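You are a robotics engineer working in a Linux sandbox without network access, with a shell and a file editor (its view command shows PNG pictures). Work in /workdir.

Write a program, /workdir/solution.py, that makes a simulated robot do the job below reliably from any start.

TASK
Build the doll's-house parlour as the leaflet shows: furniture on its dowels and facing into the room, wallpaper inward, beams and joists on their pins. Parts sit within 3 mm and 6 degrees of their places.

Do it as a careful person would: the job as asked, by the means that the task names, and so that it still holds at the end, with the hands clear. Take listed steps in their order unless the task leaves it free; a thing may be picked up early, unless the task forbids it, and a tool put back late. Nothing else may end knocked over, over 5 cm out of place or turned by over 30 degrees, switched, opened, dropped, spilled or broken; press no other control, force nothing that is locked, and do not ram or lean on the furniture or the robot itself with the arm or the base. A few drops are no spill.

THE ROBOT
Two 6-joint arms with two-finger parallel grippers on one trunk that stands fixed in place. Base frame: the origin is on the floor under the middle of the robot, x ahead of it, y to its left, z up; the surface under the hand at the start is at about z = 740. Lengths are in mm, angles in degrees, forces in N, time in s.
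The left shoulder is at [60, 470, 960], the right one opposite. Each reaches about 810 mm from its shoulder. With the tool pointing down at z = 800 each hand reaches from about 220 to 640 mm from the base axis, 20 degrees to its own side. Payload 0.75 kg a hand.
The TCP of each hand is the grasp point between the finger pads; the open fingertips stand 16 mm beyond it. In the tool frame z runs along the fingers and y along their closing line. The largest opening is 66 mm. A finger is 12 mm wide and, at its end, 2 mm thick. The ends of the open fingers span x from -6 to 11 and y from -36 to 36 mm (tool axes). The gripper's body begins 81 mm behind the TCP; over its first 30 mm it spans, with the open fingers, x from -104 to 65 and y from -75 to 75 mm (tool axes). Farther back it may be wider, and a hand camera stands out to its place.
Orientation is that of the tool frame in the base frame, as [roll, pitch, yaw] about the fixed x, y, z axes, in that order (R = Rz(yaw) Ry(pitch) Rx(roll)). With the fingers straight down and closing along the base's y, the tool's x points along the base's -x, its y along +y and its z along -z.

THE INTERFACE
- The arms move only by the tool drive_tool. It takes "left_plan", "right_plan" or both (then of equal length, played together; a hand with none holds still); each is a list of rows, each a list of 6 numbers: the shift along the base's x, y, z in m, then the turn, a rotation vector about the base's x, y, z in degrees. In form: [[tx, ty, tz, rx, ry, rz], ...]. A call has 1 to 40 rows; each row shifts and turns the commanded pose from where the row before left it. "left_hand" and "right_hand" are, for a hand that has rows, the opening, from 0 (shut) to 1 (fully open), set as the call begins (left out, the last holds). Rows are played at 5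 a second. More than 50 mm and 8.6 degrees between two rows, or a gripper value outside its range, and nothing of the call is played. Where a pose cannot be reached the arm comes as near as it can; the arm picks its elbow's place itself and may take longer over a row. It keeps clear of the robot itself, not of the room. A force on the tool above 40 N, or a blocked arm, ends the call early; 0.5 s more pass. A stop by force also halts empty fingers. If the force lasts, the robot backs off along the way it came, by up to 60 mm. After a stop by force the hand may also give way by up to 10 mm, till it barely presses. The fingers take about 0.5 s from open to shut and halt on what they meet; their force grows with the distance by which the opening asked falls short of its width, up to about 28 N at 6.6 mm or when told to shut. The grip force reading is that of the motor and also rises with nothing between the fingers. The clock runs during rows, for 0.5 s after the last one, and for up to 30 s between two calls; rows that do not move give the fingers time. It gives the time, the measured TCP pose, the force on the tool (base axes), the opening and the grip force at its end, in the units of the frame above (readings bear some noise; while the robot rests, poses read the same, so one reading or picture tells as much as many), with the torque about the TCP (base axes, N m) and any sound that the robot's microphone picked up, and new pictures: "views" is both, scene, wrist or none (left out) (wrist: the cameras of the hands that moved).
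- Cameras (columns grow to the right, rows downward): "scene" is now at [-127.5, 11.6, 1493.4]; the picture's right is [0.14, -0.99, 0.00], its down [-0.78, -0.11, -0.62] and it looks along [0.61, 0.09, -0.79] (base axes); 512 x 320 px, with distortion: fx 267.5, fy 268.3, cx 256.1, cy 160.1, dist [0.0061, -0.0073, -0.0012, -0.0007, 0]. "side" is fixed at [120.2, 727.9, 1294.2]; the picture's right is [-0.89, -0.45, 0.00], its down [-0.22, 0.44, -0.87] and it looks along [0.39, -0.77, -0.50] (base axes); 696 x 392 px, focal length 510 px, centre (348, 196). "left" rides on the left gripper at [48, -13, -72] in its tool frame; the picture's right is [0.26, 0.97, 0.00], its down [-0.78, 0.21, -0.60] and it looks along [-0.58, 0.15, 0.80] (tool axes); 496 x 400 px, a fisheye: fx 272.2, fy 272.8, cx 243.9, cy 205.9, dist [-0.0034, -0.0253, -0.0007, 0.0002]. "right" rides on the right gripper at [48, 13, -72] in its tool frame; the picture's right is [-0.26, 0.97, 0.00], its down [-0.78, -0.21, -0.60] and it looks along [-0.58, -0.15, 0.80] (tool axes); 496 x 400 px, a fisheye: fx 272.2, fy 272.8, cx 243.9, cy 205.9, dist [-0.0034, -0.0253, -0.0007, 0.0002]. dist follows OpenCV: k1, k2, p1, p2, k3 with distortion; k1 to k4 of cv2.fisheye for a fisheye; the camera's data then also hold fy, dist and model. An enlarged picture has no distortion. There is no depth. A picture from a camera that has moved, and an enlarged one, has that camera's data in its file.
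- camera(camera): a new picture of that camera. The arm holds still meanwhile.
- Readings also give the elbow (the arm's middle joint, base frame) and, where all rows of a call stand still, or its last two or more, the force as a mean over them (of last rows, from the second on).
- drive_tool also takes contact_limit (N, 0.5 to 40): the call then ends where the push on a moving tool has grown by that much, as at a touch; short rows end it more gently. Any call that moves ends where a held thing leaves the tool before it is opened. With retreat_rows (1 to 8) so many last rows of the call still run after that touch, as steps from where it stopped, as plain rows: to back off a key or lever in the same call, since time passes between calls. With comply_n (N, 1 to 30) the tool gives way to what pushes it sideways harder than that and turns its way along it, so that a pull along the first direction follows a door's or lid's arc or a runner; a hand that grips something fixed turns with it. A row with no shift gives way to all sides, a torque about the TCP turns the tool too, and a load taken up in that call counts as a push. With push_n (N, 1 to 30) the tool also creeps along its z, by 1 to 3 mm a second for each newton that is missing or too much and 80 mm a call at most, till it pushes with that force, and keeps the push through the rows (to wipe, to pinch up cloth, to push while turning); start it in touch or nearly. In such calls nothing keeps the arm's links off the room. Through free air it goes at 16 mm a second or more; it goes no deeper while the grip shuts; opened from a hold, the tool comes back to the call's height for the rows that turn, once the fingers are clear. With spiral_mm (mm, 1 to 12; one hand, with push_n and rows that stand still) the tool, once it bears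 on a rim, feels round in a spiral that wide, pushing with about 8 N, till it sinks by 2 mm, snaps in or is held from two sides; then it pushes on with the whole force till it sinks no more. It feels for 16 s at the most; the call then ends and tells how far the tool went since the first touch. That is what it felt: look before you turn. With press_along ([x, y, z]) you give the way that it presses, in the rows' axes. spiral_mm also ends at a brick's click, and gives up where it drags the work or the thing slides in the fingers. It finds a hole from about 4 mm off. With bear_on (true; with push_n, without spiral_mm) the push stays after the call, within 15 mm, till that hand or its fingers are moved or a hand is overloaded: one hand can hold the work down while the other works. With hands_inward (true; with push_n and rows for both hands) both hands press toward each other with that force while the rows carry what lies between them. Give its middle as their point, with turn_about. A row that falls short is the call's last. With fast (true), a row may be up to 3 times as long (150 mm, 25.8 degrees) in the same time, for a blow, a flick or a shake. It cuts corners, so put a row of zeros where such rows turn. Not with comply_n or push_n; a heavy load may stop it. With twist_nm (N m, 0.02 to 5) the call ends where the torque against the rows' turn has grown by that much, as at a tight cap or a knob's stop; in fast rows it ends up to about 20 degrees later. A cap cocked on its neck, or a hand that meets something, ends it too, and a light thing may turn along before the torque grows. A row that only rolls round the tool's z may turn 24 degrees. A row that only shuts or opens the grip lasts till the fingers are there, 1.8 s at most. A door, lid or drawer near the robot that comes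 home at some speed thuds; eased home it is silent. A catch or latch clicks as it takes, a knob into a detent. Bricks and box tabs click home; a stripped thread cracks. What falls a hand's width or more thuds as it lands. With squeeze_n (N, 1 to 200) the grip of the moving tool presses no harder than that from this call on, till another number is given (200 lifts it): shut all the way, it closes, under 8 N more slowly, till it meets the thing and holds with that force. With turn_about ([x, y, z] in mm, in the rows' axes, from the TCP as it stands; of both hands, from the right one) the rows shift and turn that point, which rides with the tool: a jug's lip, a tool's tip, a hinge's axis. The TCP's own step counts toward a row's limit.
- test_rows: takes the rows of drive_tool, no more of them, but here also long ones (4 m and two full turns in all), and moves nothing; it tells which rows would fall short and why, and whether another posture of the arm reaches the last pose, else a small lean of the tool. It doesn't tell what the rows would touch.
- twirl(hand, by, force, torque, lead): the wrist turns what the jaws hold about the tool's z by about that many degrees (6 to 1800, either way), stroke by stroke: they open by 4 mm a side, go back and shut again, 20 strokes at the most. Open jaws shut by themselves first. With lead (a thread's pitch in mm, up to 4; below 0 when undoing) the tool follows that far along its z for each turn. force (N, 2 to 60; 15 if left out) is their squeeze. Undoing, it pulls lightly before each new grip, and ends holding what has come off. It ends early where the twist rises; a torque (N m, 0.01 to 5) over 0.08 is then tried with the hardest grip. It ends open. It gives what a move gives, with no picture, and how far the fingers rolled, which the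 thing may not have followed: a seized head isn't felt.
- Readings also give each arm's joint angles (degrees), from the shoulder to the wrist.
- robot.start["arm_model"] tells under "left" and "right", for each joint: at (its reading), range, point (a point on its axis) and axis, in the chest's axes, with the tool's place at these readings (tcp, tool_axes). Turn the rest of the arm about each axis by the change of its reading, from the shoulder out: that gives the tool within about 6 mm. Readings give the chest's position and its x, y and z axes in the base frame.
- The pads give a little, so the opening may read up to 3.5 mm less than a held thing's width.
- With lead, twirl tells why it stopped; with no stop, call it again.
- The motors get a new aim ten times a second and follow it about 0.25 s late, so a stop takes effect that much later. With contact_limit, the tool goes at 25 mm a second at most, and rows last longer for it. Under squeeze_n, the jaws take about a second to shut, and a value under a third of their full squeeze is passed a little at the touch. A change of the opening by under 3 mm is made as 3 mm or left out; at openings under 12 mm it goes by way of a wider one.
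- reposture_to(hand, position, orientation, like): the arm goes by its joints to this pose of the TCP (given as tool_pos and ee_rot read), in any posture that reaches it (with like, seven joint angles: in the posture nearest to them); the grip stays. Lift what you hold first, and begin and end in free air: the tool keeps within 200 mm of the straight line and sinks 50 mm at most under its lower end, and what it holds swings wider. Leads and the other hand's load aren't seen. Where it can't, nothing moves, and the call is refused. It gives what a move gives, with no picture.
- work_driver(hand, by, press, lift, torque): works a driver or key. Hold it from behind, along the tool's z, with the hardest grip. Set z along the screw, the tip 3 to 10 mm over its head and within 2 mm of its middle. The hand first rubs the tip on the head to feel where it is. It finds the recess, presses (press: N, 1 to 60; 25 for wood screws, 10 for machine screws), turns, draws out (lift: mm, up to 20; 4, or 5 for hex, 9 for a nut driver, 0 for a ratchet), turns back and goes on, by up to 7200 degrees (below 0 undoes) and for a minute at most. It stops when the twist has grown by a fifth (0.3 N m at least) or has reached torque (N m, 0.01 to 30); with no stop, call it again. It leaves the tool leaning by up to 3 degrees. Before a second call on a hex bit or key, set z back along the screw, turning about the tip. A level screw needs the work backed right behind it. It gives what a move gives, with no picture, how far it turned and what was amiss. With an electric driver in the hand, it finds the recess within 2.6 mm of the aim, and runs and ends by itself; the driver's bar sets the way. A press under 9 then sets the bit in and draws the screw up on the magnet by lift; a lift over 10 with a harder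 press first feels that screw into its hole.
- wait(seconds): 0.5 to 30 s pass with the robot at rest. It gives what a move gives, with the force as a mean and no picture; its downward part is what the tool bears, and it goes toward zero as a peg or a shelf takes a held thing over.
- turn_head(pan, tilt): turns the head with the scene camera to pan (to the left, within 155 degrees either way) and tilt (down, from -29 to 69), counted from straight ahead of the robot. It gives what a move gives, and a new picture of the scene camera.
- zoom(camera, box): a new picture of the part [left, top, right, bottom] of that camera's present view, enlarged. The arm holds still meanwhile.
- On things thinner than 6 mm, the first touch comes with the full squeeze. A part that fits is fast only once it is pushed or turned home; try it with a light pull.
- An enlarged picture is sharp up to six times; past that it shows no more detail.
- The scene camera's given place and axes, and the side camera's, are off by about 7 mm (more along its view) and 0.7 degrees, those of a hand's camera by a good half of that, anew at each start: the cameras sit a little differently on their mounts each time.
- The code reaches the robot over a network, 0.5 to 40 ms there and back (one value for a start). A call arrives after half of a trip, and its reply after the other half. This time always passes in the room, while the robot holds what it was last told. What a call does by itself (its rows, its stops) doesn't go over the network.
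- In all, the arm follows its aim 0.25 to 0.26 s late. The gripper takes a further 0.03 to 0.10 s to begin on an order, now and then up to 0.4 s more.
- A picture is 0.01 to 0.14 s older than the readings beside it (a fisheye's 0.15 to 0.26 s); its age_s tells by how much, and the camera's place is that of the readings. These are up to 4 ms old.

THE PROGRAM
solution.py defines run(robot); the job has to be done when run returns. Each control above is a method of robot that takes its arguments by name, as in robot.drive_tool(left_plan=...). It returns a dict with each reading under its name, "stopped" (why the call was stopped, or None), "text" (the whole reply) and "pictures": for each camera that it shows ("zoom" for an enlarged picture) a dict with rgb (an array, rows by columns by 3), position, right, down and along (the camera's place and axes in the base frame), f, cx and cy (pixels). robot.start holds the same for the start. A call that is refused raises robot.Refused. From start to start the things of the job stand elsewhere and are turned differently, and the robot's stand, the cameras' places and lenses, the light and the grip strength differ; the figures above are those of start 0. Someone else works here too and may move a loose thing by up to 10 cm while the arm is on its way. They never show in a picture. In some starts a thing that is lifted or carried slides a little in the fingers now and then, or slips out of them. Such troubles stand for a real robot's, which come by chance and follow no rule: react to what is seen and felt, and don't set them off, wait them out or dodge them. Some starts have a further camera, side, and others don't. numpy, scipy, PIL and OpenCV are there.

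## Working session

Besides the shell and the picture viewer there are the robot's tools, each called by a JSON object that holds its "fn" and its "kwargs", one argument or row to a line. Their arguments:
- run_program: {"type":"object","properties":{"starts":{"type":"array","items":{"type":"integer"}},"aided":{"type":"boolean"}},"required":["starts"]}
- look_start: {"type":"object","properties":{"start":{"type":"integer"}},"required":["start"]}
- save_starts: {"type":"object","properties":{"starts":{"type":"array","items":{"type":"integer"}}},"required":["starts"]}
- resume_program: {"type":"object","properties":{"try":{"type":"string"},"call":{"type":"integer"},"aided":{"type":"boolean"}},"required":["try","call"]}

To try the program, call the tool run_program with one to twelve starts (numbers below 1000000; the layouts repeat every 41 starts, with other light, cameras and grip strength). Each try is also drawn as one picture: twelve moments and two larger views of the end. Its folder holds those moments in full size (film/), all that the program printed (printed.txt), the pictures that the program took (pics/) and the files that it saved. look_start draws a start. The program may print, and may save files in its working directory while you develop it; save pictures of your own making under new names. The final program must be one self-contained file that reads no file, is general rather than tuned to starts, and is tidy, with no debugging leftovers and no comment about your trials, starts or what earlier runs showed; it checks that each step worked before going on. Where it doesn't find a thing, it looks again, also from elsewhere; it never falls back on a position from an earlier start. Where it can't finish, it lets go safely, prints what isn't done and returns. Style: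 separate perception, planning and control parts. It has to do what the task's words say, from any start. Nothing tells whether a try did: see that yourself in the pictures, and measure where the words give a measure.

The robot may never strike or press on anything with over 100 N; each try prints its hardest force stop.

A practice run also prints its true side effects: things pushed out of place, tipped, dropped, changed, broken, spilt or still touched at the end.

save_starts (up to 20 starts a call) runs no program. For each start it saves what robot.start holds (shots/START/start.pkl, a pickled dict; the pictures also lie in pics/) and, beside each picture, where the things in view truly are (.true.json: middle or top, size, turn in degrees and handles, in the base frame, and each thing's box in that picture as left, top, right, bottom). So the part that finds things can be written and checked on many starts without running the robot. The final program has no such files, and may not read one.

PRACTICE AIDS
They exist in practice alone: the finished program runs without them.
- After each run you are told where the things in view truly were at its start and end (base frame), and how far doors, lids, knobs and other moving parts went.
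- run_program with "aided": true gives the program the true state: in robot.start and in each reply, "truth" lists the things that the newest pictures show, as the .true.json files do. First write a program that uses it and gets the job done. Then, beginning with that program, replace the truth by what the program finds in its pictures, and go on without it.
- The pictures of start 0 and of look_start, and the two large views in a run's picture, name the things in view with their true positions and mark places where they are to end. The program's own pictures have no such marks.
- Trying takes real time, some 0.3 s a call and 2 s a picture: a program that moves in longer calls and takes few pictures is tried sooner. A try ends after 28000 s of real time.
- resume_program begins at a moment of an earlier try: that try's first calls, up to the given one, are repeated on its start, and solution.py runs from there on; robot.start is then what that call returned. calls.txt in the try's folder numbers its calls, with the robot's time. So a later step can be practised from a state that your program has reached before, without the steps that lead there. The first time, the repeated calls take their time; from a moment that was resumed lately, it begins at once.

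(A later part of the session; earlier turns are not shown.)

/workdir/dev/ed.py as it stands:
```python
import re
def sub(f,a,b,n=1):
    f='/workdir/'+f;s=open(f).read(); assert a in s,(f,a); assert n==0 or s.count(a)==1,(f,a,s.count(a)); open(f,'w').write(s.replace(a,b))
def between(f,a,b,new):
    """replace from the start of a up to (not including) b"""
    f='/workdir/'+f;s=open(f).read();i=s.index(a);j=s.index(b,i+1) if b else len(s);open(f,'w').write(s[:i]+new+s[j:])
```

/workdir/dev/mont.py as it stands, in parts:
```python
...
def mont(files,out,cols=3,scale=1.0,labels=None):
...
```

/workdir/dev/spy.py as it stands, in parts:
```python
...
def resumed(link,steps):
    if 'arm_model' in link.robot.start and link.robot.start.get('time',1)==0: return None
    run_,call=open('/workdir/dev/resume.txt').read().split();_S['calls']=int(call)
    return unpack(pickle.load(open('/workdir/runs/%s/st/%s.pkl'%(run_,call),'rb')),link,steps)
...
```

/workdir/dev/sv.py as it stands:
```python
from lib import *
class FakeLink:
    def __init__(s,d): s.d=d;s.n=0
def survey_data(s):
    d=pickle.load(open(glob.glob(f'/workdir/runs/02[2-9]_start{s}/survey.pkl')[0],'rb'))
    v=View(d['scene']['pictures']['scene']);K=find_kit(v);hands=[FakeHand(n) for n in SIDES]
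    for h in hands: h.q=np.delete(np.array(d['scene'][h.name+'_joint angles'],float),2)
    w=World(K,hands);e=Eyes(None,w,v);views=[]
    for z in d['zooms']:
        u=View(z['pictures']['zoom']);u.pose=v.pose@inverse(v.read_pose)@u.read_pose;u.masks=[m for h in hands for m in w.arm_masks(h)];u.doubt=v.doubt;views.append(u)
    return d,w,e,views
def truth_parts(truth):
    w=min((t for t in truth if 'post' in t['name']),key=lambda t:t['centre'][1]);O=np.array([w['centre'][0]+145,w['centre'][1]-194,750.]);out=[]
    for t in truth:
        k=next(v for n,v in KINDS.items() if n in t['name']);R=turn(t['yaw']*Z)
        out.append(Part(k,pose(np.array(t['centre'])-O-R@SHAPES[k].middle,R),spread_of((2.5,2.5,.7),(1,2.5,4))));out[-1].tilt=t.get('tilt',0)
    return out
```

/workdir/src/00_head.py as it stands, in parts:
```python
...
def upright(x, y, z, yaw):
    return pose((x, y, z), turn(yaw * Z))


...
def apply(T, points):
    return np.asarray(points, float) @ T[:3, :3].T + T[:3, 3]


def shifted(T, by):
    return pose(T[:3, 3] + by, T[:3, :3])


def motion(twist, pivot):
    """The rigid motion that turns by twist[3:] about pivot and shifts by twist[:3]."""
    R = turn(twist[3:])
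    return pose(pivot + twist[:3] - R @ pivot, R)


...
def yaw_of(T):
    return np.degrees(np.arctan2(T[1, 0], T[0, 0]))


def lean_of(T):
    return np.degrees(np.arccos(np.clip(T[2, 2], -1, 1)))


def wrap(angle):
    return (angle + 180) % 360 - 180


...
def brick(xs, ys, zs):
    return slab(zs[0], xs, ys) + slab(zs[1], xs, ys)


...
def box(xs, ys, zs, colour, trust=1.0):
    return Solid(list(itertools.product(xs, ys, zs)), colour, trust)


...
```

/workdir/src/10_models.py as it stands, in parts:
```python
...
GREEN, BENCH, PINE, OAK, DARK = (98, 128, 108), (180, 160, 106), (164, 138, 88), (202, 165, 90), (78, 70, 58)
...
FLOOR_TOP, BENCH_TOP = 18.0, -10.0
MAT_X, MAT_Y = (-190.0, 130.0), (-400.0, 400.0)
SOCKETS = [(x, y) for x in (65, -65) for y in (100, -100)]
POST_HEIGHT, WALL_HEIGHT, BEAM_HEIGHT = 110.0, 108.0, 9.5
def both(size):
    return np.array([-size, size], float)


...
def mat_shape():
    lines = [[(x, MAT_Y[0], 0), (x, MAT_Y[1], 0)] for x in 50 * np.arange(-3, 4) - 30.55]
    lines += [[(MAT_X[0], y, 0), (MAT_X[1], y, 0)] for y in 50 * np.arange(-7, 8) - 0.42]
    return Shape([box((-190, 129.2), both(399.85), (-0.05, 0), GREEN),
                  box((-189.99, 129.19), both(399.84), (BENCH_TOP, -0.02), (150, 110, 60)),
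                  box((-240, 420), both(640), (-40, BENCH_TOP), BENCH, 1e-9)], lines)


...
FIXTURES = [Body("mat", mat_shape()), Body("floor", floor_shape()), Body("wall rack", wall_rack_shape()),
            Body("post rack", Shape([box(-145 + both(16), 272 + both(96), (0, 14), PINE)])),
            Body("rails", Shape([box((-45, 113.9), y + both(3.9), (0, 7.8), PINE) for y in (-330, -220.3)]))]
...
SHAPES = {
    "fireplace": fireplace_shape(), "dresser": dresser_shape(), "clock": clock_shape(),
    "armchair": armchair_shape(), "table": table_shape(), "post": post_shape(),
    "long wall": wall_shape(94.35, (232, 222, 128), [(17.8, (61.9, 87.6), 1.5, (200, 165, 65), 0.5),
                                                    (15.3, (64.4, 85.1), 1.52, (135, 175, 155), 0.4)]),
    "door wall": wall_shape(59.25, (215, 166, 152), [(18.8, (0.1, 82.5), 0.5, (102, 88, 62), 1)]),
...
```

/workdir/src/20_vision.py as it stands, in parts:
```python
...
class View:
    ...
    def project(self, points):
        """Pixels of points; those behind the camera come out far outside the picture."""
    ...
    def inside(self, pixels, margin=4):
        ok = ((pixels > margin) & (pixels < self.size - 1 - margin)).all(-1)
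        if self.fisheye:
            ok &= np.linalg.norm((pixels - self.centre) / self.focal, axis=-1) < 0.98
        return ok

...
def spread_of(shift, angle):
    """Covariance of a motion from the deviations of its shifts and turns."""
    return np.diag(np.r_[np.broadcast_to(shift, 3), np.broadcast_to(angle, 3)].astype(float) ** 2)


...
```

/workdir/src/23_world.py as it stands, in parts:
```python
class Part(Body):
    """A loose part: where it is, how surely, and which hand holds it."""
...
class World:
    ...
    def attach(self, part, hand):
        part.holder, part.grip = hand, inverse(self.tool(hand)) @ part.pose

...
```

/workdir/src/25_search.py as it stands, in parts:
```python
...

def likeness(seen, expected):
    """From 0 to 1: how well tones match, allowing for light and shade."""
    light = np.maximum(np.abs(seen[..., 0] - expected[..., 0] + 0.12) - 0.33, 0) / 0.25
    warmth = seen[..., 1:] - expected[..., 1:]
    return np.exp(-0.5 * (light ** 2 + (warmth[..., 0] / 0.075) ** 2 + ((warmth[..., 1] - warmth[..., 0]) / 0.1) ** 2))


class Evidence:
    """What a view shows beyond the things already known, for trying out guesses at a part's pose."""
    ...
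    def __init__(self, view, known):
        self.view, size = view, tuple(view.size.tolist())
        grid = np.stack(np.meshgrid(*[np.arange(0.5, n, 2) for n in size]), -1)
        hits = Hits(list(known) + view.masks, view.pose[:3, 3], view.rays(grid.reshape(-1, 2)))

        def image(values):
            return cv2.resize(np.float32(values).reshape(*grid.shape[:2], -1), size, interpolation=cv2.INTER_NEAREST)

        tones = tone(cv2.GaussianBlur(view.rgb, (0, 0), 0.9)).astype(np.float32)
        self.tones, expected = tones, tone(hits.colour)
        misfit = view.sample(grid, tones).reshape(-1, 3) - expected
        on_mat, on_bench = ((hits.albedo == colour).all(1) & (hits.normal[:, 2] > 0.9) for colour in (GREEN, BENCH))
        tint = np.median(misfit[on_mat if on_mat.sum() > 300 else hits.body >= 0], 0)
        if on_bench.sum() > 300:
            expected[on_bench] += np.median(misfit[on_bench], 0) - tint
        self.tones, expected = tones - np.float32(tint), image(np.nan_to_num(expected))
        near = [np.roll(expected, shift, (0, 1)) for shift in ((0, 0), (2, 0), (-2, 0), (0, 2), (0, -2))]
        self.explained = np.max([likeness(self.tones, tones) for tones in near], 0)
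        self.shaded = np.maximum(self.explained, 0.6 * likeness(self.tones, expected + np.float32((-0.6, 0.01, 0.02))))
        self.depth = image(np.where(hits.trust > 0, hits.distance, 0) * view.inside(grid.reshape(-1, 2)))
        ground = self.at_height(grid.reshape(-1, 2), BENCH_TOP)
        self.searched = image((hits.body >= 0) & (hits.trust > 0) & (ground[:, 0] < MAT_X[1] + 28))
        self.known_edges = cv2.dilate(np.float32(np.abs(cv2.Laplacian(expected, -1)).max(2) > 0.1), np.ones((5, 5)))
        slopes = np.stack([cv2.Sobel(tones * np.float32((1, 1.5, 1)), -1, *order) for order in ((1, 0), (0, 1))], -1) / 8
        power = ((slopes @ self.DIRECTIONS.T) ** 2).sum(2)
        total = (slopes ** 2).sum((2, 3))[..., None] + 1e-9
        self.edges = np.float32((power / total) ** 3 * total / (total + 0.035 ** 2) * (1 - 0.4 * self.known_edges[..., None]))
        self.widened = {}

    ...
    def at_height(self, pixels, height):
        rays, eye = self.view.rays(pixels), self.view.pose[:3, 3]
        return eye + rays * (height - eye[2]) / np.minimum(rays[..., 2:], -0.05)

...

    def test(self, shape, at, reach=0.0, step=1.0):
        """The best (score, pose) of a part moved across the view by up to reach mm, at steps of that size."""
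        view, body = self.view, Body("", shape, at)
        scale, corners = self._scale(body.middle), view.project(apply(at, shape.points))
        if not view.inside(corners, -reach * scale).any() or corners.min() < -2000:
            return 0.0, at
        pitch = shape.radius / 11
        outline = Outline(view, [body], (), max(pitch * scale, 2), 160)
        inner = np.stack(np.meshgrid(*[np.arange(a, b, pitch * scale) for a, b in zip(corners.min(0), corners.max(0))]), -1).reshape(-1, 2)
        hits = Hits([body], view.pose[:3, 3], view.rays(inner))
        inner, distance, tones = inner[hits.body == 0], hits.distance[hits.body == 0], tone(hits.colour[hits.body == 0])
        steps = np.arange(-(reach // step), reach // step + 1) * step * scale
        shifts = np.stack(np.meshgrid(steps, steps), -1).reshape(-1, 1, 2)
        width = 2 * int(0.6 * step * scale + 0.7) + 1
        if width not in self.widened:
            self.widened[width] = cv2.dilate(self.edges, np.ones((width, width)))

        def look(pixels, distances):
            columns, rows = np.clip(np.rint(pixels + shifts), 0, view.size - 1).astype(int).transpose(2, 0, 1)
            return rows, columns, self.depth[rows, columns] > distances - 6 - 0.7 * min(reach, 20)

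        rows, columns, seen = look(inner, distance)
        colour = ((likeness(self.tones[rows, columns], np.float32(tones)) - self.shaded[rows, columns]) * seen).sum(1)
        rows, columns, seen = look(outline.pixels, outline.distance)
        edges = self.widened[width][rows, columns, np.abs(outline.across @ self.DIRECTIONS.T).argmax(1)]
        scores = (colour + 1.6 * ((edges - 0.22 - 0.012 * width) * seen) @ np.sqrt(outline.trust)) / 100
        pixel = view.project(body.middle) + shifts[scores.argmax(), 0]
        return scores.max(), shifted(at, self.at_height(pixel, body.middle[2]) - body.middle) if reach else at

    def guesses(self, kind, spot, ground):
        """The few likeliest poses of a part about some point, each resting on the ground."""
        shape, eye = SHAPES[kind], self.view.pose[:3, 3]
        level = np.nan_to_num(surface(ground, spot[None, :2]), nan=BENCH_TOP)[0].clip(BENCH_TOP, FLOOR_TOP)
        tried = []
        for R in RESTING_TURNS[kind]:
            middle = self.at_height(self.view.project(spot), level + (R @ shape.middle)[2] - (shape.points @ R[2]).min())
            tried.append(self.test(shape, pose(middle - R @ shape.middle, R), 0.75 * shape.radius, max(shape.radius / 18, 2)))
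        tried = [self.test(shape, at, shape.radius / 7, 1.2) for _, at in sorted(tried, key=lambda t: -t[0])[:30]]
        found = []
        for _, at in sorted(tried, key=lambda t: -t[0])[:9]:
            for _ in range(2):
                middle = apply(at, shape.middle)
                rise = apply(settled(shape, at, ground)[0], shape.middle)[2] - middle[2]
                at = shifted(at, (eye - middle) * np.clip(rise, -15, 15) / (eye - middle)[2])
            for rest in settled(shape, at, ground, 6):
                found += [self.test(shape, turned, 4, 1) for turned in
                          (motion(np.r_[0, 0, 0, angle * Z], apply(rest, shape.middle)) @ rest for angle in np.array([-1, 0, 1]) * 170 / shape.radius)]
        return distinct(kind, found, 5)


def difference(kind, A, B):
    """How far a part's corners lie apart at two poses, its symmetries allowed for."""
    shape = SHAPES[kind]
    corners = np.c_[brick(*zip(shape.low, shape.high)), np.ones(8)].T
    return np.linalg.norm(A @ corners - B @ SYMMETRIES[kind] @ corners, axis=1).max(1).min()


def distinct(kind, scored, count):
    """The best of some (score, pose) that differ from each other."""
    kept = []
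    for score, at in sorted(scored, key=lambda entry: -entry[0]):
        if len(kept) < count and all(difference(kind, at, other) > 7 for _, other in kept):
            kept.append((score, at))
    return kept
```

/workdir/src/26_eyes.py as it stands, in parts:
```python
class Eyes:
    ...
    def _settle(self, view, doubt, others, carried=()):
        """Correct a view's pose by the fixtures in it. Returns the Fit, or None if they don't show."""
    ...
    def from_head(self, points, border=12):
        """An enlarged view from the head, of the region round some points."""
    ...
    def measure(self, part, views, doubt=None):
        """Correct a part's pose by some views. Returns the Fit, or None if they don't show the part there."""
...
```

```bash
cd /workdir; cat > src/27_finder.py <<'E'


STANDING = spread_of((2.5, 2.5, 0.7), (1, 2, 4))
WALLS = ("door wall", "window wall", "long wall")

# What each slot of the racks and rails may hold, in the order in which the head sees them.
SLOTS = ([[("post", upright(-145, y, 14, -90))] for y in (194, 246, 298, 350)]
         + [[(kind, upright(x, 272, 0, yaw)) for yaw in (-90, 90) for kind in WALLS] for x in (-45, 25, 95)]
         + [[(kind, upright(x, -275, 7.8, -90))] for kind, x in (("joist", -37), ("joist", 6), ("beam", 54), ("beam", 102))])

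# The parts of the kit, those first that are least easily taken for others.
INVENTORY = {"long wall": 1, "door wall": 1, "window wall": 1, "table": 1, "fireplace": 1, "armchair": 1,
             "beam": 2, "post": 4, "joist": 2, "clock": 1, "dresser": 1}


class Finder:
    """Finds the parts, and notices when one has gone from where it was."""

    SURE, LIKELY, GONE = 1.9, 0.75, -0.1

    def __init__(self, world, eyes):
        self.world, self.eyes = world, eyes

    def missing(self):
        return [kind for kind, count in INVENTORY.items()
                for _ in range(count - sum(part.name == kind for part in self.world.parts))]

    def overview(self):
        return [self.eyes.from_head(brick((-240, 150), ys, (0, 60))) for ys in ((-650, -100), (-270, 270), (100, 650))]

    def _others(self, part=None):
        return FIXTURES + [p for p in self.world.parts if p is not part]

    def _adopt(self, evidence, guesses, least):
        """Fit some (kind, pose) to a view, and take the best into the world if it scores enough."""
        fitted = []
        for kind, at in guesses:
            part = Part(kind, at, STANDING)
            if self.eyes.measure(part, [evidence.view]):
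                fitted.append((evidence.test(part.shape, part.pose)[0], part))
        score, part = max(fitted, key=lambda entry: entry[0], default=(0, None))
        if score < least:
            return None
        self.world.parts.append(part)
        return part

    def check_slots(self):
        racks, rails = (self.eyes.from_head(brick(*span)) for span in (((-165, 100), (175, 370), (0, 120)), ((-50, 120), (-390, -160), (0, 20))))
        for slot in SLOTS:
            evidence = Evidence(racks if slot[0][1][1, 3] > 0 else rails, self._others())
            tried = [(*evidence.test(SHAPES[kind], at, 8, 2), kind) for kind, at in slot if kind in self.missing()]
            self._adopt(evidence, [(kind, at) for _, at, kind in sorted(tried, key=lambda t: -t[0])[:2]], self.LIKELY)

    def search(self, kind, views):
        """Look for one part in some views, and take it into the world if it is found."""
        shape, ground = SHAPES[kind], self._others()
        spots = [(*spot, evidence) for evidence in (Evidence(view, ground) for view in views) for spot in evidence.spots(shape, 4)]
        tried, best = [], (0, None, None)
        for strength, spot, evidence in sorted(spots, key=lambda s: -s[0]):
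            if len(tried) < 5 and best[0] < self.SURE and strength > 0.12 and all(np.linalg.norm(spot - s) > 0.45 * shape.radius for s in tried):
                tried.append(spot)
                guesses = evidence.guesses(kind, spot, ground)
                best = max(best, (guesses[0][0], guesses, evidence), key=lambda entry: entry[0])
        score, guesses, evidence = best
        if score < 0.6 * self.LIKELY:
            return None
        middle = apply(guesses[0][1], shape.middle)
        if not evidence.view.fisheye:
            evidence = Evidence(self.eyes.from_head(middle + np.array(brick(*[both(shape.radius)] * 3))), ground)
        if score < self.SURE:
            guesses = distinct(kind, guesses + evidence.guesses(kind, middle, ground), 7)
        return self._adopt(evidence, [(kind, at) for _, at in guesses], self.LIKELY)

    def find_missing(self, views):
        found = [self.search(kind, views) for kind in self.missing()]
        return [part for part in found if part]

    def score(self, part, view, reach=2.5):
        """Above 0 as far as a view shows a part where it should be, below 0 as far as it shows it gone."""
        return Evidence(view, self._others(part)).test(part.shape, part.pose, reach, 1.2)[0]

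    def gone(self, parts, views):
        """Those of some parts that the views show gone."""
        return [part for part in parts if sum(self.score(part, view) for view in views
                                              if view.inside(view.project(part.middle))) < self.GONE]
E
cat >> dev/sv.py <<'E'
def offline_eyes(s):
    d,w,e,views=survey_data(s)
    def fh(points,border=12):
        points=np.array(points,float);c=e.head_view.project(points).mean(0);span=np.ptp(e.head_view.project(points),axis=0).max()
        def cost(v):
            px=v.project(points);return (~v.inside(px,-15)).mean()*3+np.linalg.norm(px.mean(0)-v.size/2)/300-v.focal[0]/1500
        v=copy.copy(min(views,key=cost));e._settle(v,e.head_view.doubt,w.parts+v.masks);return v
    e.from_head=fh
    return d,w,e,views
E
cat > dev/s6.py <<'E'
from sv import *
ims=[];L=[]
for s in map(int,sys.argv[1:]):
    d,w,e,views=offline_eyes(s);T=truth_parts(d['scene']['truth']);F=Finder(w,e);t=time.time()
    F.check_slots();print(s,'after slots',F.missing(),'%.1f'%(time.time()-t));ov=F.overview();F.find_missing(ov);print('  missing',F.missing(),'%.1f'%(time.time()-t))
    out=[]
    for p in w.parts:
        tp=min((q for q in T if q.name==p.name),key=lambda q:np.linalg.norm(q.middle-p.middle));v=e.from_head(apply(p.pose,p.shape.points))
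        sh=Part(p.name,shifted(p.pose,(-40,40,0)),None);w.parts[w.parts.index(p)]=sh;s2=F.score(sh,v);w.parts[w.parts.index(sh)]=p
        out.append('%s %.1f/%.1f e%.1f y%.0f l%.0f'%(p.name[:4],F.score(p,v),s2,np.linalg.norm(p.middle-tp.middle),wrap(yaw_of(p.pose)-yaw_of(tp.pose)),lean_of(p.pose)-tp.tilt))
    print('  ',' | '.join(out),flush=True)
E
cd dev; export OMP_NUM_THREADS=1; (python s6.py 1 2 3 7 8 > /tmp/a.txt 2>&1 &  python s6.py 11 14 17 25 28 > /tmp/b.txt 2>&1; wait); cat /tmp/a.txt /tmp/b.txt
```

```text
1 after slots ['table', 'fireplace', 'armchair', 'clock', 'dresser'] 1.4
  missing [] 19.2
   post 1.0/-0.0 e0.2 y0 l0 | post 1.1/-0.0 e0.3 y1 l0 | post 0.9/0.0 e0.5 y2 l0 | post 1.1/-0.8 e0.5 y1 l0 | door 2.1/-0.8 e1.4 y-0 l-1 | wind 1.9/-0.3 e0.5 y1 l-1 | long 1.7/-0.1 e0.7 y-0 l-0 | jois 0.7/-0.4 e0.9 y-0 l0 | jois 1.2/0.0 e0.2 y-0 l1 | beam 0.8/-0.2 e15.9 y180 l0 | beam 0.9/0.0 e0.3 y-0 l0 | tabl 3.5/-2.2 e0.5 y90 l0 | fire 3.2/-1.5 e1.7 y0 l179 | armc 2.7/-2.4 e0.3 y-1 l1 | cloc 1.5/-0.7 e0.5 y1 l0 | dres 2.4/-0.4 e0.5 y1 l0
2 after slots ['table', 'fireplace', 'armchair', 'clock', 'dresser'] 1.4
  missing [] 37.8
   post 0.9/-0.2 e0.2 y1 l0 | post 1.1/-0.3 e0.3 y0 l0 | post 1.2/-0.4 e0.3 y-1 l0 | post 1.1/-0.8 e0.3 y-2 l0 | door 2.1/-1.0 e1.2 y-0 l-1 | wind 1.9/-0.5 e0.9 y-0 l1 | long 1.7/-0.2 e0.7 y-0 l-1 | jois 1.2/-0.6 e0.5 y-0 l0 | jois 1.2/0.1 e0.2 y0 l0 | beam 1.1/-0.4 e0.3 y-0 l0 | beam 1.0/-0.0 e0.4 y-0 l0 | tabl 3.4/-3.3 e0.5 y-45 l0 | fire 1.9/-1.0 e0.4 y0 l0 | armc 2.9/-2.3 e0.2 y-1 l0 | cloc 1.5/-0.8 e0.5 y1 l0 | dres 1.4/-1.1 e0.6 y-0 l0
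3 after slots ['table', 'fireplace', 'armchair', 'clock', 'dresser'] 1.4
  missing [] 33.0
   post 1.1/-0.1 e0.2 y0 l0 | post 1.0/-0.1 e0.2 y1 l0 | post 1.0/-0.2 e0.3 y2 l0 | post 1.1/-0.8 e0.3 y1 l0 | door 2.2/-0.9 e1.4 y0 l-1 | wind 2.0/-0.5 e1.1 y0 l0 | long 1.7/-0.2 e1.0 y-0 l1 | jois 1.2/-0.6 e0.6 y-0 l0 | jois 1.2/0.1 e0.2 y-0 l0 | beam 1.1/-0.4 e0.4 y-0 l1 | beam 0.9/0.0 e1.0 y1 l3 | tabl 3.0/-2.8 e0.5 y124 l0 | fire 3.3/-1.9 e0.1 y-0 l0 | armc 3.8/-2.9 e1.5 y-1 l-3 | cloc 1.6/-0.5 e0.5 y1 l0 | dres 0.9/0.0 e1020.0 y4 l95
7 after slots ['table', 'fireplace', 'armchair', 'clock', 'dresser'] 1.3
  missing [] 31.4
   post 1.1/-0.0 e0.3 y2 l0 | post 1.0/-0.0 e0.5 y2 l0 | post 1.2/-0.1 e0.6 y1 l0 | post 1.4/-1.0 e0.6 y2 l0 | door 2.0/-0.6 e1.0 y-0 l-1 | wind 1.6/-0.4 e0.8 y-0 l-0 | long 1.7/-0.1 e0.8 y-1 l0 | jois 1.2/-0.6 e0.4 y-0 l1 | jois 1.2/0.1 e0.3 y0 l1 | beam 1.1/-0.2 e0.4 y-0 l0 | beam 1.0/0.1 e0.6 y-1 l1 | tabl 3.0/-1.9 e0.6 y-103 l0 | fire 2.0/-1.2 e0.2 y-180 l180 | armc 2.2/-1.8 e0.4 y1 l1 | cloc 1.4/-1.0 e0.4 y1 l0 | dres 1.0/0.3 e1095.1 y-33 l90
8 after slots ['table', 'fireplace', 'armchair', 'clock', 'dresser'] 1.3
  missing [] 32.3
   post 1.0/-0.3 e0.1 y1 l0 | post 1.1/-0.4 e0.2 y-2 l0 | post 1.3/-0.5 e0.2 y-1 l0 | post 1.0/-0.9 e0.2 y-1 l0 | door 2.1/-1.0 e1.2 y-1 l-1 | wind 2.0/-0.4 e1.2 y-0 l0 | long 1.7/-0.2 e0.7 y-0 l0 | jois 1.2/-0.6 e0.6 y-0 l0 | jois 1.2/0.1 e0.2 y-0 l0 | beam 1.1/-0.3 e0.3 y-0 l1 | beam 1.0/0.0 e0.2 y-0 l1 | tabl 3.4/-2.9 e0.5 y-45 l0 | fire 2.7/-1.4 e0.1 y0 l0 | armc 2.4/-2.1 e0.2 y-1 l0 | cloc 1.4/-0.8 e0.6 y1 l0 | dres 1.0/-0.5 e0.4 y-148 l-0
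11 after slots ['table', 'fireplace', 'armchair', 'clock', 'dresser'] 1.4
  missing [] 46.6
   post 0.9/0.0 e0.3 y2 l0 | post 1.1/-0.0 e0.1 y1 l0 | post 1.3/-0.2 e0.1 y1 l0 | post 1.3/-0.9 e0.3 y-1 l0 | door 2.1/-0.7 e1.6 y-1 l-1 | wind 1.8/-0.4 e0.8 y-0 l0 | long 1.7/-0.1 e1.3 y0 l-1 | jois 1.2/-0.5 e0.7 y-0 l0 | jois 1.2/0.1 e0.2 y-0 l0 | beam 1.1/-0.3 e0.3 y-0 l0 | beam 1.0/0.1 e0.3 y-0 l0 | tabl 2.9/-1.3 e0.5 y-85 l-1 | fire 3.1/-0.7 e0.2 y-0 l0 | armc 1.0/-0.9 e0.1 y-0 l0 | cloc 1.3/-0.9 e0.7 y1 l0 | dres 1.3/-1.2 e0.6 y0 l-0
14 after slots ['table', 'fireplace', 'armchair', 'beam', 'clock', 'dresser'] 1.4
  missing [] 26.2
   post 1.0/-0.1 e0.3 y2 l0 | post 1.2/-0.2 e0.3 y2 l0 | post 1.4/-0.2 e0.4 y2 l0 | post 1.2/-1.0 e0.6 y-0 l0 | door 2.2/-0.8 e1.3 y-0 l-1 | wind 1.9/-0.4 e0.7 y-0 l-0 | long 1.8/-0.1 e0.7 y-2 l1 | jois 1.1/-0.5 e0.4 y-0 l1 | jois 1.2/0.1 e0.3 y0 l0 | beam 1.0/-0.1 e0.3 y-0 l0 | tabl 2.9/-1.9 e0.6 y77 l0 | fire 2.8/-1.7 e0.2 y-0 l0 | armc 2.5/-2.5 e0.4 y163 l-1 | beam 1.1/-0.2 e0.7 y180 l-0 | cloc 1.2/-0.7 e0.5 y1 l0 | dres 2.5/-1.2 e0.4 y1 l0
17 after slots ['table', 'fireplace', 'armchair', 'clock', 'dresser'] 1.4
  missing [] 33.4
   post 1.1/-0.0 e0.1 y-0 l0 | post 1.1/0.0 e0.3 y1 l0 | post 1.0/-0.0 e0.3 y2 l0 | post 1.1/-0.8 e0.3 y1 l0 | door 2.1/-0.8 e1.5 y-0 l-1 | wind 1.9/-0.4 e0.6 y0 l-0 | long 1.7/-0.1 e1.1 y0 l-1 | jois 1.1/-0.6 e0.5 y-0 l0 | jois 1.2/0.1 e0.2 y0 l0 | beam 1.1/-0.2 e0.3 y-0 l1 | beam 0.9/0.1 e0.5 y-0 l0 | tabl 3.4/-3.0 e0.5 y23 l0 | fire 2.6/-1.0 e3.7 y0 l178 | armc 2.8/-2.4 e0.5 y-0 l0 | cloc 1.6/-0.7 e0.7 y1 l0 | dres 1.1/-1.2 e0.4 y0 l0
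25 after slots ['table', 'fireplace', 'armchair', 'clock', 'dresser'] 1.4
  missing [] 48.8
   post 1.1/-0.0 e0.1 y1 l0 | post 1.0/0.0 e0.3 y2 l0 | post 1.1/-0.1 e0.5 y2 l0 | post 1.4/-0.9 e0.3 y2 l0 | door 2.0/-0.8 e1.4 y-0 l-1 | wind 1.8/-0.4 e0.4 y0 l-0 | long 1.7/-0.2 e0.6 y-0 l1 | jois 1.1/-0.6 e0.8 y-0 l0 | jois 1.2/0.1 e0.2 y0 l0 | beam 1.1/-0.2 e0.3 y-0 l0 | beam 0.9/0.1 e0.4 y-0 l0 | tabl 3.2/-3.1 e0.5 y-34 l0 | fire 2.9/-1.1 e0.3 y0 l0 | armc 1.5/-1.7 e2.2 y-14 l-1 | cloc 1.4/-0.9 e0.4 y1 l0 | dres 1.3/-0.8 e0.3 y-0 l0
28 after slots ['table', 'fireplace', 'armchair', 'clock', 'dresser'] 1.4
  missing [] 31.4
   post 1.1/-0.0 e0.2 y1 l0 | post 1.0/-0.1 e0.2 y1 l0 | post 1.2/-0.2 e0.1 y1 l0 | post 1.2/-0.9 e0.1 y0 l0 | door 2.2/-0.8 e1.4 y-0 l-1 | wind 2.0/-0.4 e0.7 y-0 l-0 | long 1.8/-0.1 e0.8 y1 l-1 | jois 1.2/-0.6 e0.7 y-0 l0 | jois 1.2/0.1 e0.2 y-0 l0 | beam 0.8/-0.4 e26.8 y0 l0 | beam 0.9/0.3 e0.6 y-0 l1 | tabl 3.4/-2.8 e0.5 y-72 l0 | fire 2.3/-1.0 e0.1 y0 l0 | armc 3.2/-2.6 e0.3 y-0 l0 | cloc 1.5/-0.8 e0.7 y0 l0 | dres 1.0/0.3 e1032.9 y119 l95
```

```bash
cd /workdir; cat > dev/s7.py <<'E'
from sv import *
ims=[];L=[]
for s in map(int,sys.argv[1:]):
    d,w,e,views=offline_eyes(s);T=truth_parts(d['scene']['truth']);F=Finder(w,e);w.parts=[p for p in T if p.name!='dresser'];tp=next(p for p in T if p.name=='dresser');print(s,tp.middle)
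    for v in F.overview()[::2]:
        ev=Evidence(v,FIXTURES+w.parts);sp=ev.spots(SHAPES['dresser'],4);im=v.rgb[...,::-1].astype(np.uint8).copy()
        for st,pt in sp:
            g=ev.guesses('dresser',pt,FIXTURES)[0];print('   %.2f'%st,pt.round(),'%.2f'%g[0],apply(g[1],tp.shape.middle).round());cv2.circle(im,tuple(v.project(pt).astype(int)),5,(0,0,255),1)
        ims+=[im]
mont(ims,'../v/a.png',2,1.3)
E
cd dev; export OMP_NUM_THREADS=1; python s7.py 3 7 28
```

```text
3 [ -34. -396.   39.]
   0.51 [   1. -447.   10.] 0.66 [ -35. -395.   39.]
   0.50 [-211.  -14.   10.] 0.51 [-218.  -56.   -2.]
   0.40 [-245.  -25.   10.] 0.55 [-220.  -72.   -2.]
   0.38 [-179.   13.   10.] 0.15 [-204.   18.    6.]
   0.42 [-249.  560.   10.] 0.92 [-216.  609.   -1.]
   0.41 [ 32. 559.  10.] 0.83 [ 90. 615.  -1.]
   0.40 [ 49. 492.  10.] 0.78 [ 85. 528.  13.]
   0.39 [-248.  192.   10.] 0.54 [-218.  224.   -1.]
7 [-133. -435.   29.]
   0.45 [-147. -456.   10.] 0.78 [-133. -436.   29.]
   0.42 [ -87. -486.   10.] 0.78 [-133. -435.   29.]
   0.39 [-160. -420.   10.] 0.79 [-132. -435.   29.]
   0.34 [ 123. -482.   10.] 0.77 [ 177. -491.   13.]
   0.41 [ 28. 555.  10.] 0.86 [ 84. 612.  -1.]
   0.41 [ 48. 488.  10.] 0.76 [ 81. 525.  13.]
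   0.35 [ 70. 456.  10.] 0.67 [136. 508.  -1.]
   0.30 [ 96. 424.  10.] 0.70 [159. 471.  -1.]
28 [ -30. -395.   39.]
   0.41 [  15. -437.   10.] 0.73 [ -29. -396.   39.]
   0.39 [ 126. -478.   10.] 0.43 [ 196. -485.   -1.]
   0.35 [-183. -579.   10.] 1.36 [-137. -645.   -1.]
   0.32 [-220.  -94.   10.] 0.50 [-221. -133.   -2.]
   0.41 [ 31. 556.  10.] 0.89 [ 83. 609.  -1.]
   0.40 [ 49. 490.  10.] 0.77 [ 80. 523.  13.]
   0.36 [ 71. 459.  10.] 0.67 [133. 505.  -1.]
   0.34 [ 15. 512.  10.] 0.69 [ 73. 546.  -1.]
```

View /workdir/v/a.png

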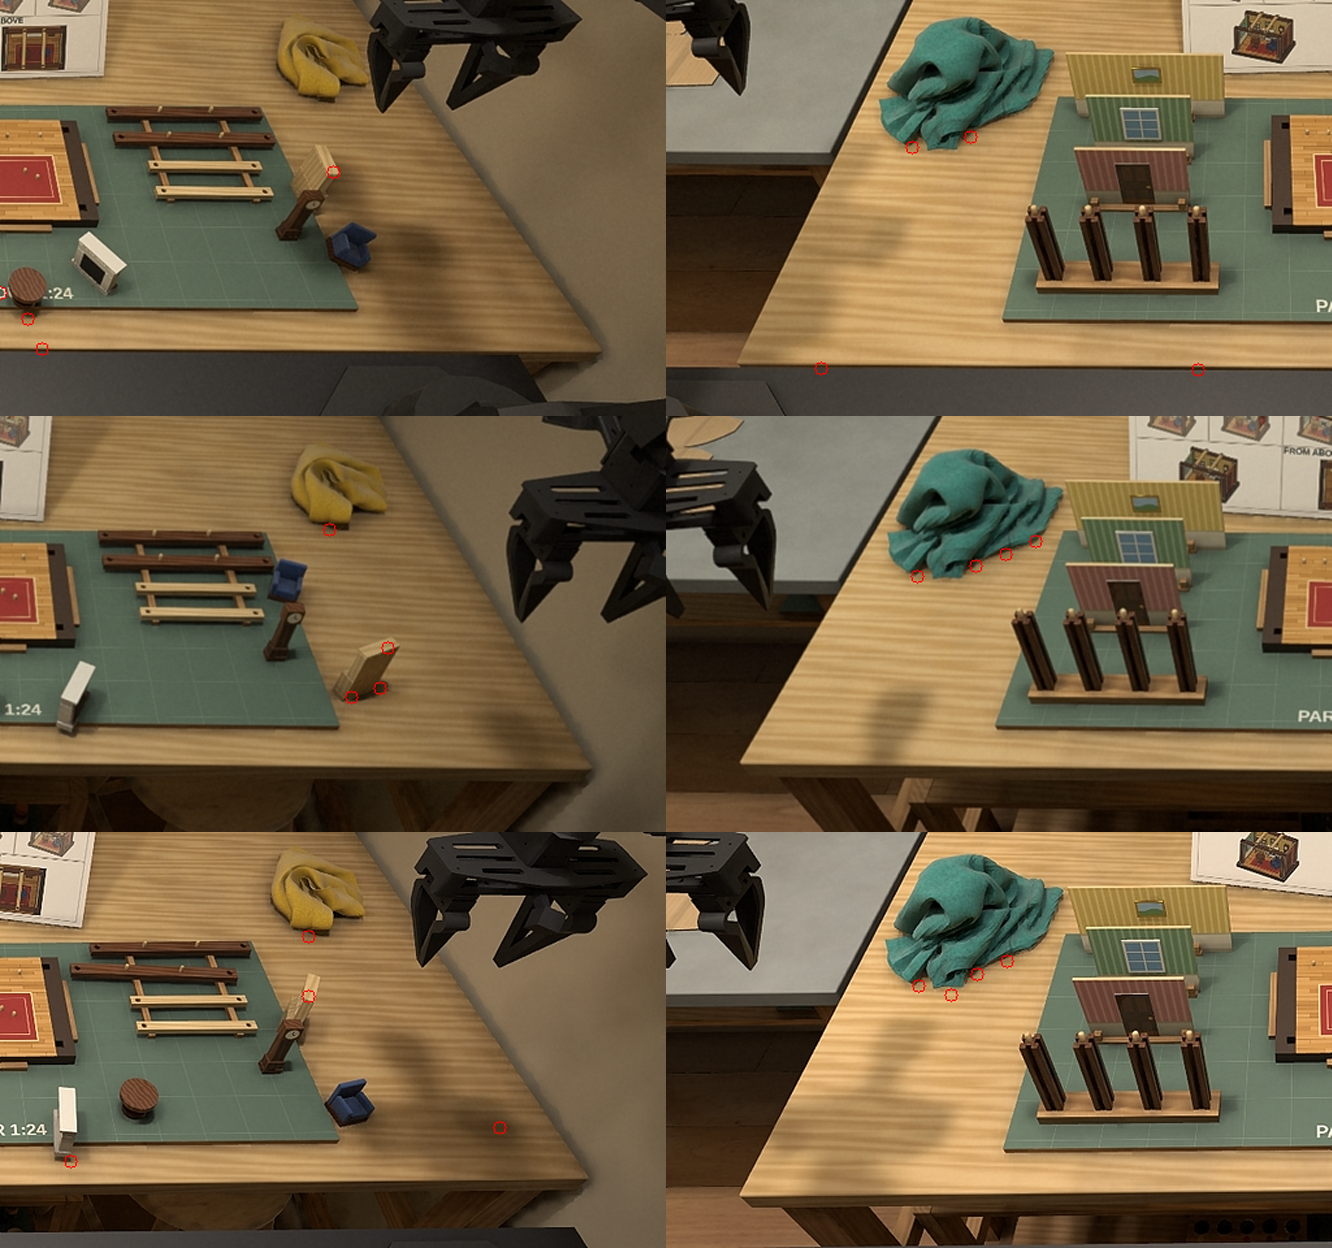

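```bash
cd /workdir; cat > /tmp/e.py <<'E'
import sys;sys.path.insert(0,'/workdir/dev')
from ed import *
f='src/25_search.py'
sub(f,'''        ground = self.at_height(grid.reshape(-1, 2), BENCH_TOP)
        self.searched = image((hits.body >= 0) & (hits.trust > 0) & (ground[:, 0] < MAT_X[1] + 28))
''','''        self.searched = image((hits.trust > 0) & on_free_bench(self.at_height(grid.reshape(-1, 2), BENCH_TOP)))
''')
sub(f,'''def likeness(''','''def on_free_bench(points):
    return (points[..., 0] > BENCH_X[0]) & (points[..., 0] < MAT_X[1] + 28) & (np.abs(points[..., 1]) < BENCH_Y - 30)


def likeness(''')
sub(f,'''    def test(self, shape, at, reach=0.0, step=1.0):
        """The best (score, pose) of a part moved across the view by up to reach mm, at steps of that size."""''',
'''    def test(self, shape, at, reach=0.0, step=1.0, toll=0.0):
        """The best (score, pose) of a part moved across the view by up to reach mm, at steps of that size.

        The toll is taken off the score as far as the part is in plain sight.
        """''')
sub(f,'''        colour = ((likeness(self.tones[rows, columns], np.float32(tones)) - self.shaded[rows, columns]) * seen).sum(1)
''','''        gain = likeness(self.tones[rows, columns], np.float32(tones)) - np.maximum(self.shaded[rows, columns], 0.35)
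        colour = (gain * seen).sum(1) - 100 * toll * seen.sum(1) / max(len(inner), 1)
''')
sub(f,'''        return distinct(kind, found, 5)''','''        return distinct(kind, [(score + 0.15 * (lean_of(at) < 25), at) for score, at in found
                               if on_free_bench(apply(at, shape.middle))], 5)''')
sub('src/10_models.py','MAT_X, MAT_Y = (-190.0, 130.0), (-400.0, 400.0)','MAT_X, MAT_Y = (-190.0, 130.0), (-400.0, 400.0)\nBENCH_X, BENCH_Y = (-240.0, 560.0), 645.0')
sub('src/10_models.py','box((-240, 420), both(640), (-40, BENCH_TOP), BENCH, 1e-9)','box(BENCH_X, both(BENCH_Y), (-40, BENCH_TOP), BENCH, 1e-9)')
f='src/27_finder.py'
sub(f,'''"fireplace": 1, "armchair": 1,
             "beam": 2, "post": 4, "joist": 2, "clock": 1, "dresser": 1}''','''"fireplace": 1, "beam": 2,
             "post": 4, "clock": 1, "armchair": 1, "joist": 2, "dresser": 1}''')
sub(f,'SURE, LIKELY, GONE = 1.9, 0.75, -0.1','SURE, LIKELY = 1.1, 0.45')
between(f,'    def _adopt','    def check_slots','''    def _fit_best(self, part, evidence, guesses, doubt):
        """Fit a part at some (bonus, pose) to some views, and leave it at the best. Returns its score, or None."""
        before, fitted = part.pose, []
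        for bonus, part.pose in guesses:
            if self.eyes.measure(part, [e.view for e in evidence], doubt):
                fitted.append((bonus + sum(e.test(part.shape, part.pose)[0] for e in evidence), part.pose))
        score, part.pose = max(fitted, key=lambda entry: entry[0], default=(None, before))
        if part.holder:
            self.world.attach(part, part.holder)
        return score

    def identify(self, part, views, doubt):
        """Measure a part, also turned about or over where that looks much the same. Returns its score, or None."""
        evidence, shape = [Evidence(view, self._others(part)) for view in views], part.shape
        poses = [part.pose @ motion(np.r_[0, 0, 0, angles], shape.middle) for angles in (0 * Z, 180 * Z, 180 * X, 180 * Y)]
        rough = [sum(e.test(shape, at, 4, 1.3)[0] for e in evidence) for at in poses]
        rivals = [(0, at) for score, at in zip(rough, poses) if score > 0.7 * rough[0] and difference(part.name, at, part.pose) > 7]
        return self._fit_best(part, evidence, [(0.1 + 0.04 * abs(rough[0]), part.pose)] + rivals, doubt)

    def _adopt(self, evidence, kind, poses):
        """Take a part into the world at the best of some poses, if the picture backs it well enough."""
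        part = Part(kind, np.eye(4), STANDING)
        score = self._fit_best(part, [evidence], [(0.2 * (lean_of(at) < 25) - 0.2, at) for at in poses], STANDING)
        if score is None or score < self.LIKELY:
            return None
        self.world.parts.append(part)
        return part

''')
sub(f,'''            tried = [(*evidence.test(SHAPES[kind], at, 8, 2), kind) for kind, at in slot if kind in self.missing()]
            self._adopt(evidence, [(kind, at) for _, at, kind in sorted(tried, key=lambda t: -t[0])[:2]], self.LIKELY)
''','''            tried = [(*evidence.test(SHAPES[kind], shifted(at, along * at[:3, 0]), 6, 1.5), kind) for kind, at in slot
                     for along in (range(-48, 49, 12) if kind in ("beam", "joist") else [0]) if kind in self.missing()]
            if tried:
                _, at, kind = max(tried, key=lambda entry: entry[0])
                self._adopt(evidence, kind, [at])
''')
sub(f,'''                best = max(best, (guesses[0][0], guesses, evidence), key=lambda entry: entry[0])''','''                if guesses and guesses[0][0] > best[0]:
                    best = guesses[0][0], guesses, evidence''')
sub(f,'''        return self._adopt(evidence, [(kind, at) for _, at in guesses], self.LIKELY)''','''        return self._adopt(evidence, kind, [at for _, at in guesses])''')
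sub(f,'''test(part.shape, part.pose, reach, 1.2)[0]''','''test(part.shape, part.pose, reach, 1.2, 0.15)[0]''')
sub(f,'< self.GONE]','< -0.05]')
E
python /tmp/e.py;cd dev; export OMP_NUM_THREADS=1; (python s6.py 1 2 3 7 8 > /tmp/a.txt 2>&1 &  python s6.py 11 14 17 25 28 > /tmp/b.txt 2>&1; wait); cat /tmp/a.txt /tmp/b.txt | sed 's/post [^|]*| post [^|]*| post/post/'
```

```text
1 after slots ['table', 'fireplace', 'clock', 'armchair', 'dresser'] 1.4
  missing [] 19.3
   post 0.7/-0.2 e0.6 y2 l0 | post 0.8/-1.0 e0.4 y1 l0 | door 1.5/-1.0 e1.5 y-0 l-1 | wind 1.4/-0.5 e0.5 y0 l-0 | long 1.3/-0.3 e0.5 y-0 l0 | jois 0.6/-0.5 e0.8 y-0 l0 | jois 0.9/-0.1 e0.2 y-0 l1 | beam 0.8/-0.4 e0.4 y179 l0 | beam 0.6/-0.1 e0.4 y-0 l0 | tabl 2.2/-2.5 e0.6 y90 l0 | fire 2.1/-1.7 e0.2 y-0 l1 | cloc 0.9/-1.0 e0.5 y1 l0 | armc 1.5/-2.7 e0.3 y-0 l0 | dres 1.7/-0.8 e0.4 y1 l0
2 after slots ['table', 'fireplace', 'clock', 'armchair', 'dresser'] 1.3
  missing [] 35.6
   post 0.9/-0.6 e0.2 y-1 l0 | post 0.8/-1.0 e0.2 y-2 l0 | door 1.5/-1.2 e1.2 y-0 l-1 | wind 1.5/-0.6 e1.0 y0 l0 | long 1.4/-0.4 e0.5 y-0 l-1 | jois 0.9/-0.7 e0.6 y-0 l0 | jois 0.9/-0.1 e0.2 y0 l0 | beam 0.8/-0.5 e0.3 y-0 l0 | beam 0.7/-0.1 e0.4 y-0 l0 | tabl 2.2/-3.4 e0.6 y-45 l0 | fire 1.4/-1.1 e0.4 y0 l0 | cloc 1.0/-1.1 e0.5 y1 l0 | armc 1.7/-2.6 e0.2 y-1 l0 | dres 0.9/-1.3 e0.5 y-0 l0
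3 after slots ['table', 'fireplace', 'clock', 'armchair', 'dresser'] 1.4
  missing [] 33.4
   post 0.7/-0.3 e0.3 y2 l0 | post 0.8/-1.0 e0.2 y1 l0 | door 1.6/-1.1 e1.4 y0 l-1 | wind 1.6/-0.6 e1.1 y0 l0 | long 1.3/-0.4 e1.1 y-0 l1 | jois 0.9/-0.8 e0.6 y-0 l0 | jois 0.9/-0.1 e0.2 y-0 l0 | beam 0.8/-0.5 e0.3 y-0 l1 | beam 0.6/-0.1 e0.4 y-0 l0 | tabl 1.9/-2.9 e0.5 y124 l0 | fire 2.4/-2.1 e0.1 y-0 l0 | cloc 1.0/-0.9 e0.5 y1 l0 | armc 2.3/-3.3 e1.4 y-1 l-3 | dres 0.4/-0.9 e0.5 y-0 l0
7 after slots ['table', 'fireplace', 'clock', 'armchair', 'dresser'] 1.4
  missing [] 35.7
   post 0.9/-0.2 e0.6 y1 l0 | post 1.1/-1.2 e0.6 y3 l0 | door 1.4/-0.9 e1.0 y-0 l-1 | wind 1.2/-0.5 e0.8 y-0 l-0 | long 1.4/-0.2 e1.4 y0 l-1 | jois 0.9/-0.7 e0.4 y-0 l1 | jois 0.9/-0.1 e0.3 y0 l1 | beam 0.8/-0.4 e0.4 y-0 l0 | beam 0.6/-0.0 e0.6 y-0 l1 | tabl 1.9/-2.2 e0.6 y-103 l0 | fire 1.4/-1.4 e0.1 y0 l0 | cloc 0.8/-1.2 e0.5 y1 l0 | armc 1.1/-2.1 e0.4 y1 l1 | dres 0.5/-0.9 e0.4 y0 l0
8 after slots ['table', 'fireplace', 'clock', 'armchair', 'dresser'] 1.4
  missing [] 36.0
   post 0.9/-0.6 e0.2 y-1 l0 | post 0.7/-1.0 e0.2 y-1 l0 | door 1.5/-1.2 e1.1 y-1 l-1 | wind 1.5/-0.6 e1.3 y-0 l0 | long 1.3/-0.4 e0.6 y0 l0 | jois 0.9/-0.7 e0.6 y-0 l0 | jois 0.9/-0.1 e0.2 y-0 l0 | beam 0.8/-0.4 e0.3 y-0 l1 | beam 0.7/-0.1 e0.2 y-0 l1 | tabl 2.3/-3.1 e0.5 y-38 l0 | fire 1.9/-1.7 e0.1 y0 l0 | cloc 0.9/-1.1 e0.6 y1 l0 | armc 1.5/-2.3 e0.1 y-1 l0 | dres 0.6/-0.6 e0.5 y-144 l-0
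11 after slots ['table', 'fireplace', 'clock', 'armchair', 'dresser'] 1.4
  missing [] 46.3
   post 1.0/-0.3 e0.1 y1 l0 | post 1.0/-1.1 e0.2 y-1 l0 | door 1.5/-0.9 e1.6 y-0 l-1 | wind 1.3/-0.5 e1.0 y-0 l0 | long 1.3/-0.3 e0.7 y-0 l-1 | jois 0.9/-0.7 e0.7 y-0 l0 | jois 0.9/-0.1 e0.2 y-0 l0 | beam 0.8/-0.4 e0.3 y-0 l0 | beam 0.7/-0.0 e0.3 y-0 l0 | tabl 1.9/-1.9 e0.7 y-132 l-0 | fire 2.2/-1.1 e0.2 y-0 l0 | cloc 0.8/-1.1 e0.7 y1 l0 | armc 0.5/-1.2 e0.3 y-0 l0 | dres 0.8/-1.4 e0.6 y2 l1
14 after slots ['table', 'fireplace', 'clock', 'armchair', 'dresser'] 1.4
  missing [] 19.0
   post 1.0/-0.4 e0.4 y2 l0 | post 0.8/-1.2 e0.4 y1 l0 | door 1.6/-1.0 e1.4 y-0 l-1 | wind 1.4/-0.5 e0.8 y-0 l-0 | long 1.3/-0.3 e0.6 y-2 l1 | jois 0.9/-0.6 e0.4 y-0 l1 | jois 0.9/-0.0 e0.2 y0 l0 | beam 0.6/-0.4 e16.2 y-7 l-6 | beam 0.7/-0.2 e0.3 y-0 l0 | tabl 1.9/-2.2 e0.6 y77 l0 | fire 2.0/-1.9 e0.2 y-1 l0 | cloc 0.7/-0.8 e0.4 y-1 l0 | armc 1.5/-2.7 e0.4 y165 l-1 | dres 1.7/-1.4 e0.5 y0 l0
17 after slots ['table', 'fireplace', 'clock', 'armchair', 'dresser'] 1.4
  missing [] 36.6
   post 0.7/-0.2 e0.3 y2 l0 | post 0.8/-1.0 e0.2 y1 l0 | door 1.6/-1.0 e1.6 y-0 l-1 | wind 1.4/-0.5 e0.5 y0 l-0 | long 1.3/-0.3 e0.8 y0 l-1 | jois 0.8/-0.8 e0.5 y-0 l0 | jois 0.9/-0.1 e0.2 y0 l0 | beam 0.8/-0.3 e0.3 y-0 l1 | beam 0.6/-0.1 e0.3 y-0 l0 | tabl 2.2/-3.2 e0.5 y24 l0 | fire 1.8/-1.1 e0.1 y0 l0 | cloc 1.0/-1.1 e0.7 y1 l0 | armc 1.8/-2.5 e0.3 y-0 l0 | dres 0.9/-1.4 e0.3 y0 l0
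25 after slots ['table', 'fireplace', 'clock', 'armchair', 'dresser'] 1.5
  missing [] 45.2
   post 0.8/-0.3 e0.5 y2 l0 | post 1.1/-1.1 e0.4 y2 l0 | door 1.4/-1.0 e1.3 y-0 l-1 | wind 1.3/-0.5 e0.5 y0 l-0 | long 1.3/-0.3 e0.8 y-0 l1 | jois 0.8/-0.7 e0.7 y-0 l0 | jois 0.9/-0.1 e0.2 y0 l0 | beam 0.8/-0.3 e0.4 y-0 l0 | beam 0.6/-0.0 e0.3 y-0 l0 | tabl 2.0/-3.2 e0.6 y-27 l0 | fire 2.1/-1.4 e0.3 y0 l0 | cloc 0.8/-1.1 e0.4 y1 l0 | armc 0.5/-1.8 e2.1 y-1 l-3 | dres 1.0/-0.9 e0.3 y-0 l0
28 after slots ['table', 'fireplace', 'clock', 'armchair', 'dresser'] 1.4
  missing [] 33.2
   post 0.9/-0.3 e0.1 y1 l0 | post 0.9/-1.1 e0.1 y0 l0 | door 1.5/-1.0 e1.3 y-0 l-1 | wind 1.5/-0.6 e0.7 y-0 l-0 | long 1.4/-0.3 e1.0 y1 l-1 | jois 0.9/-0.7 e0.7 y-0 l0 | jois 0.9/-0.0 e0.2 y-0 l0 | beam 0.8/-0.6 e0.4 y-1 l1 | beam 0.6/0.1 e0.6 y-0 l1 | tabl 2.3/-3.0 e0.6 y-64 l0 | fire 1.7/-1.2 e0.1 y0 l0 | cloc 0.9/-1.1 e0.7 y1 l0 | armc 1.9/-2.9 e0.3 y0 l0 | dres 0.6/-0.4 e0.6 y-0 l0
```

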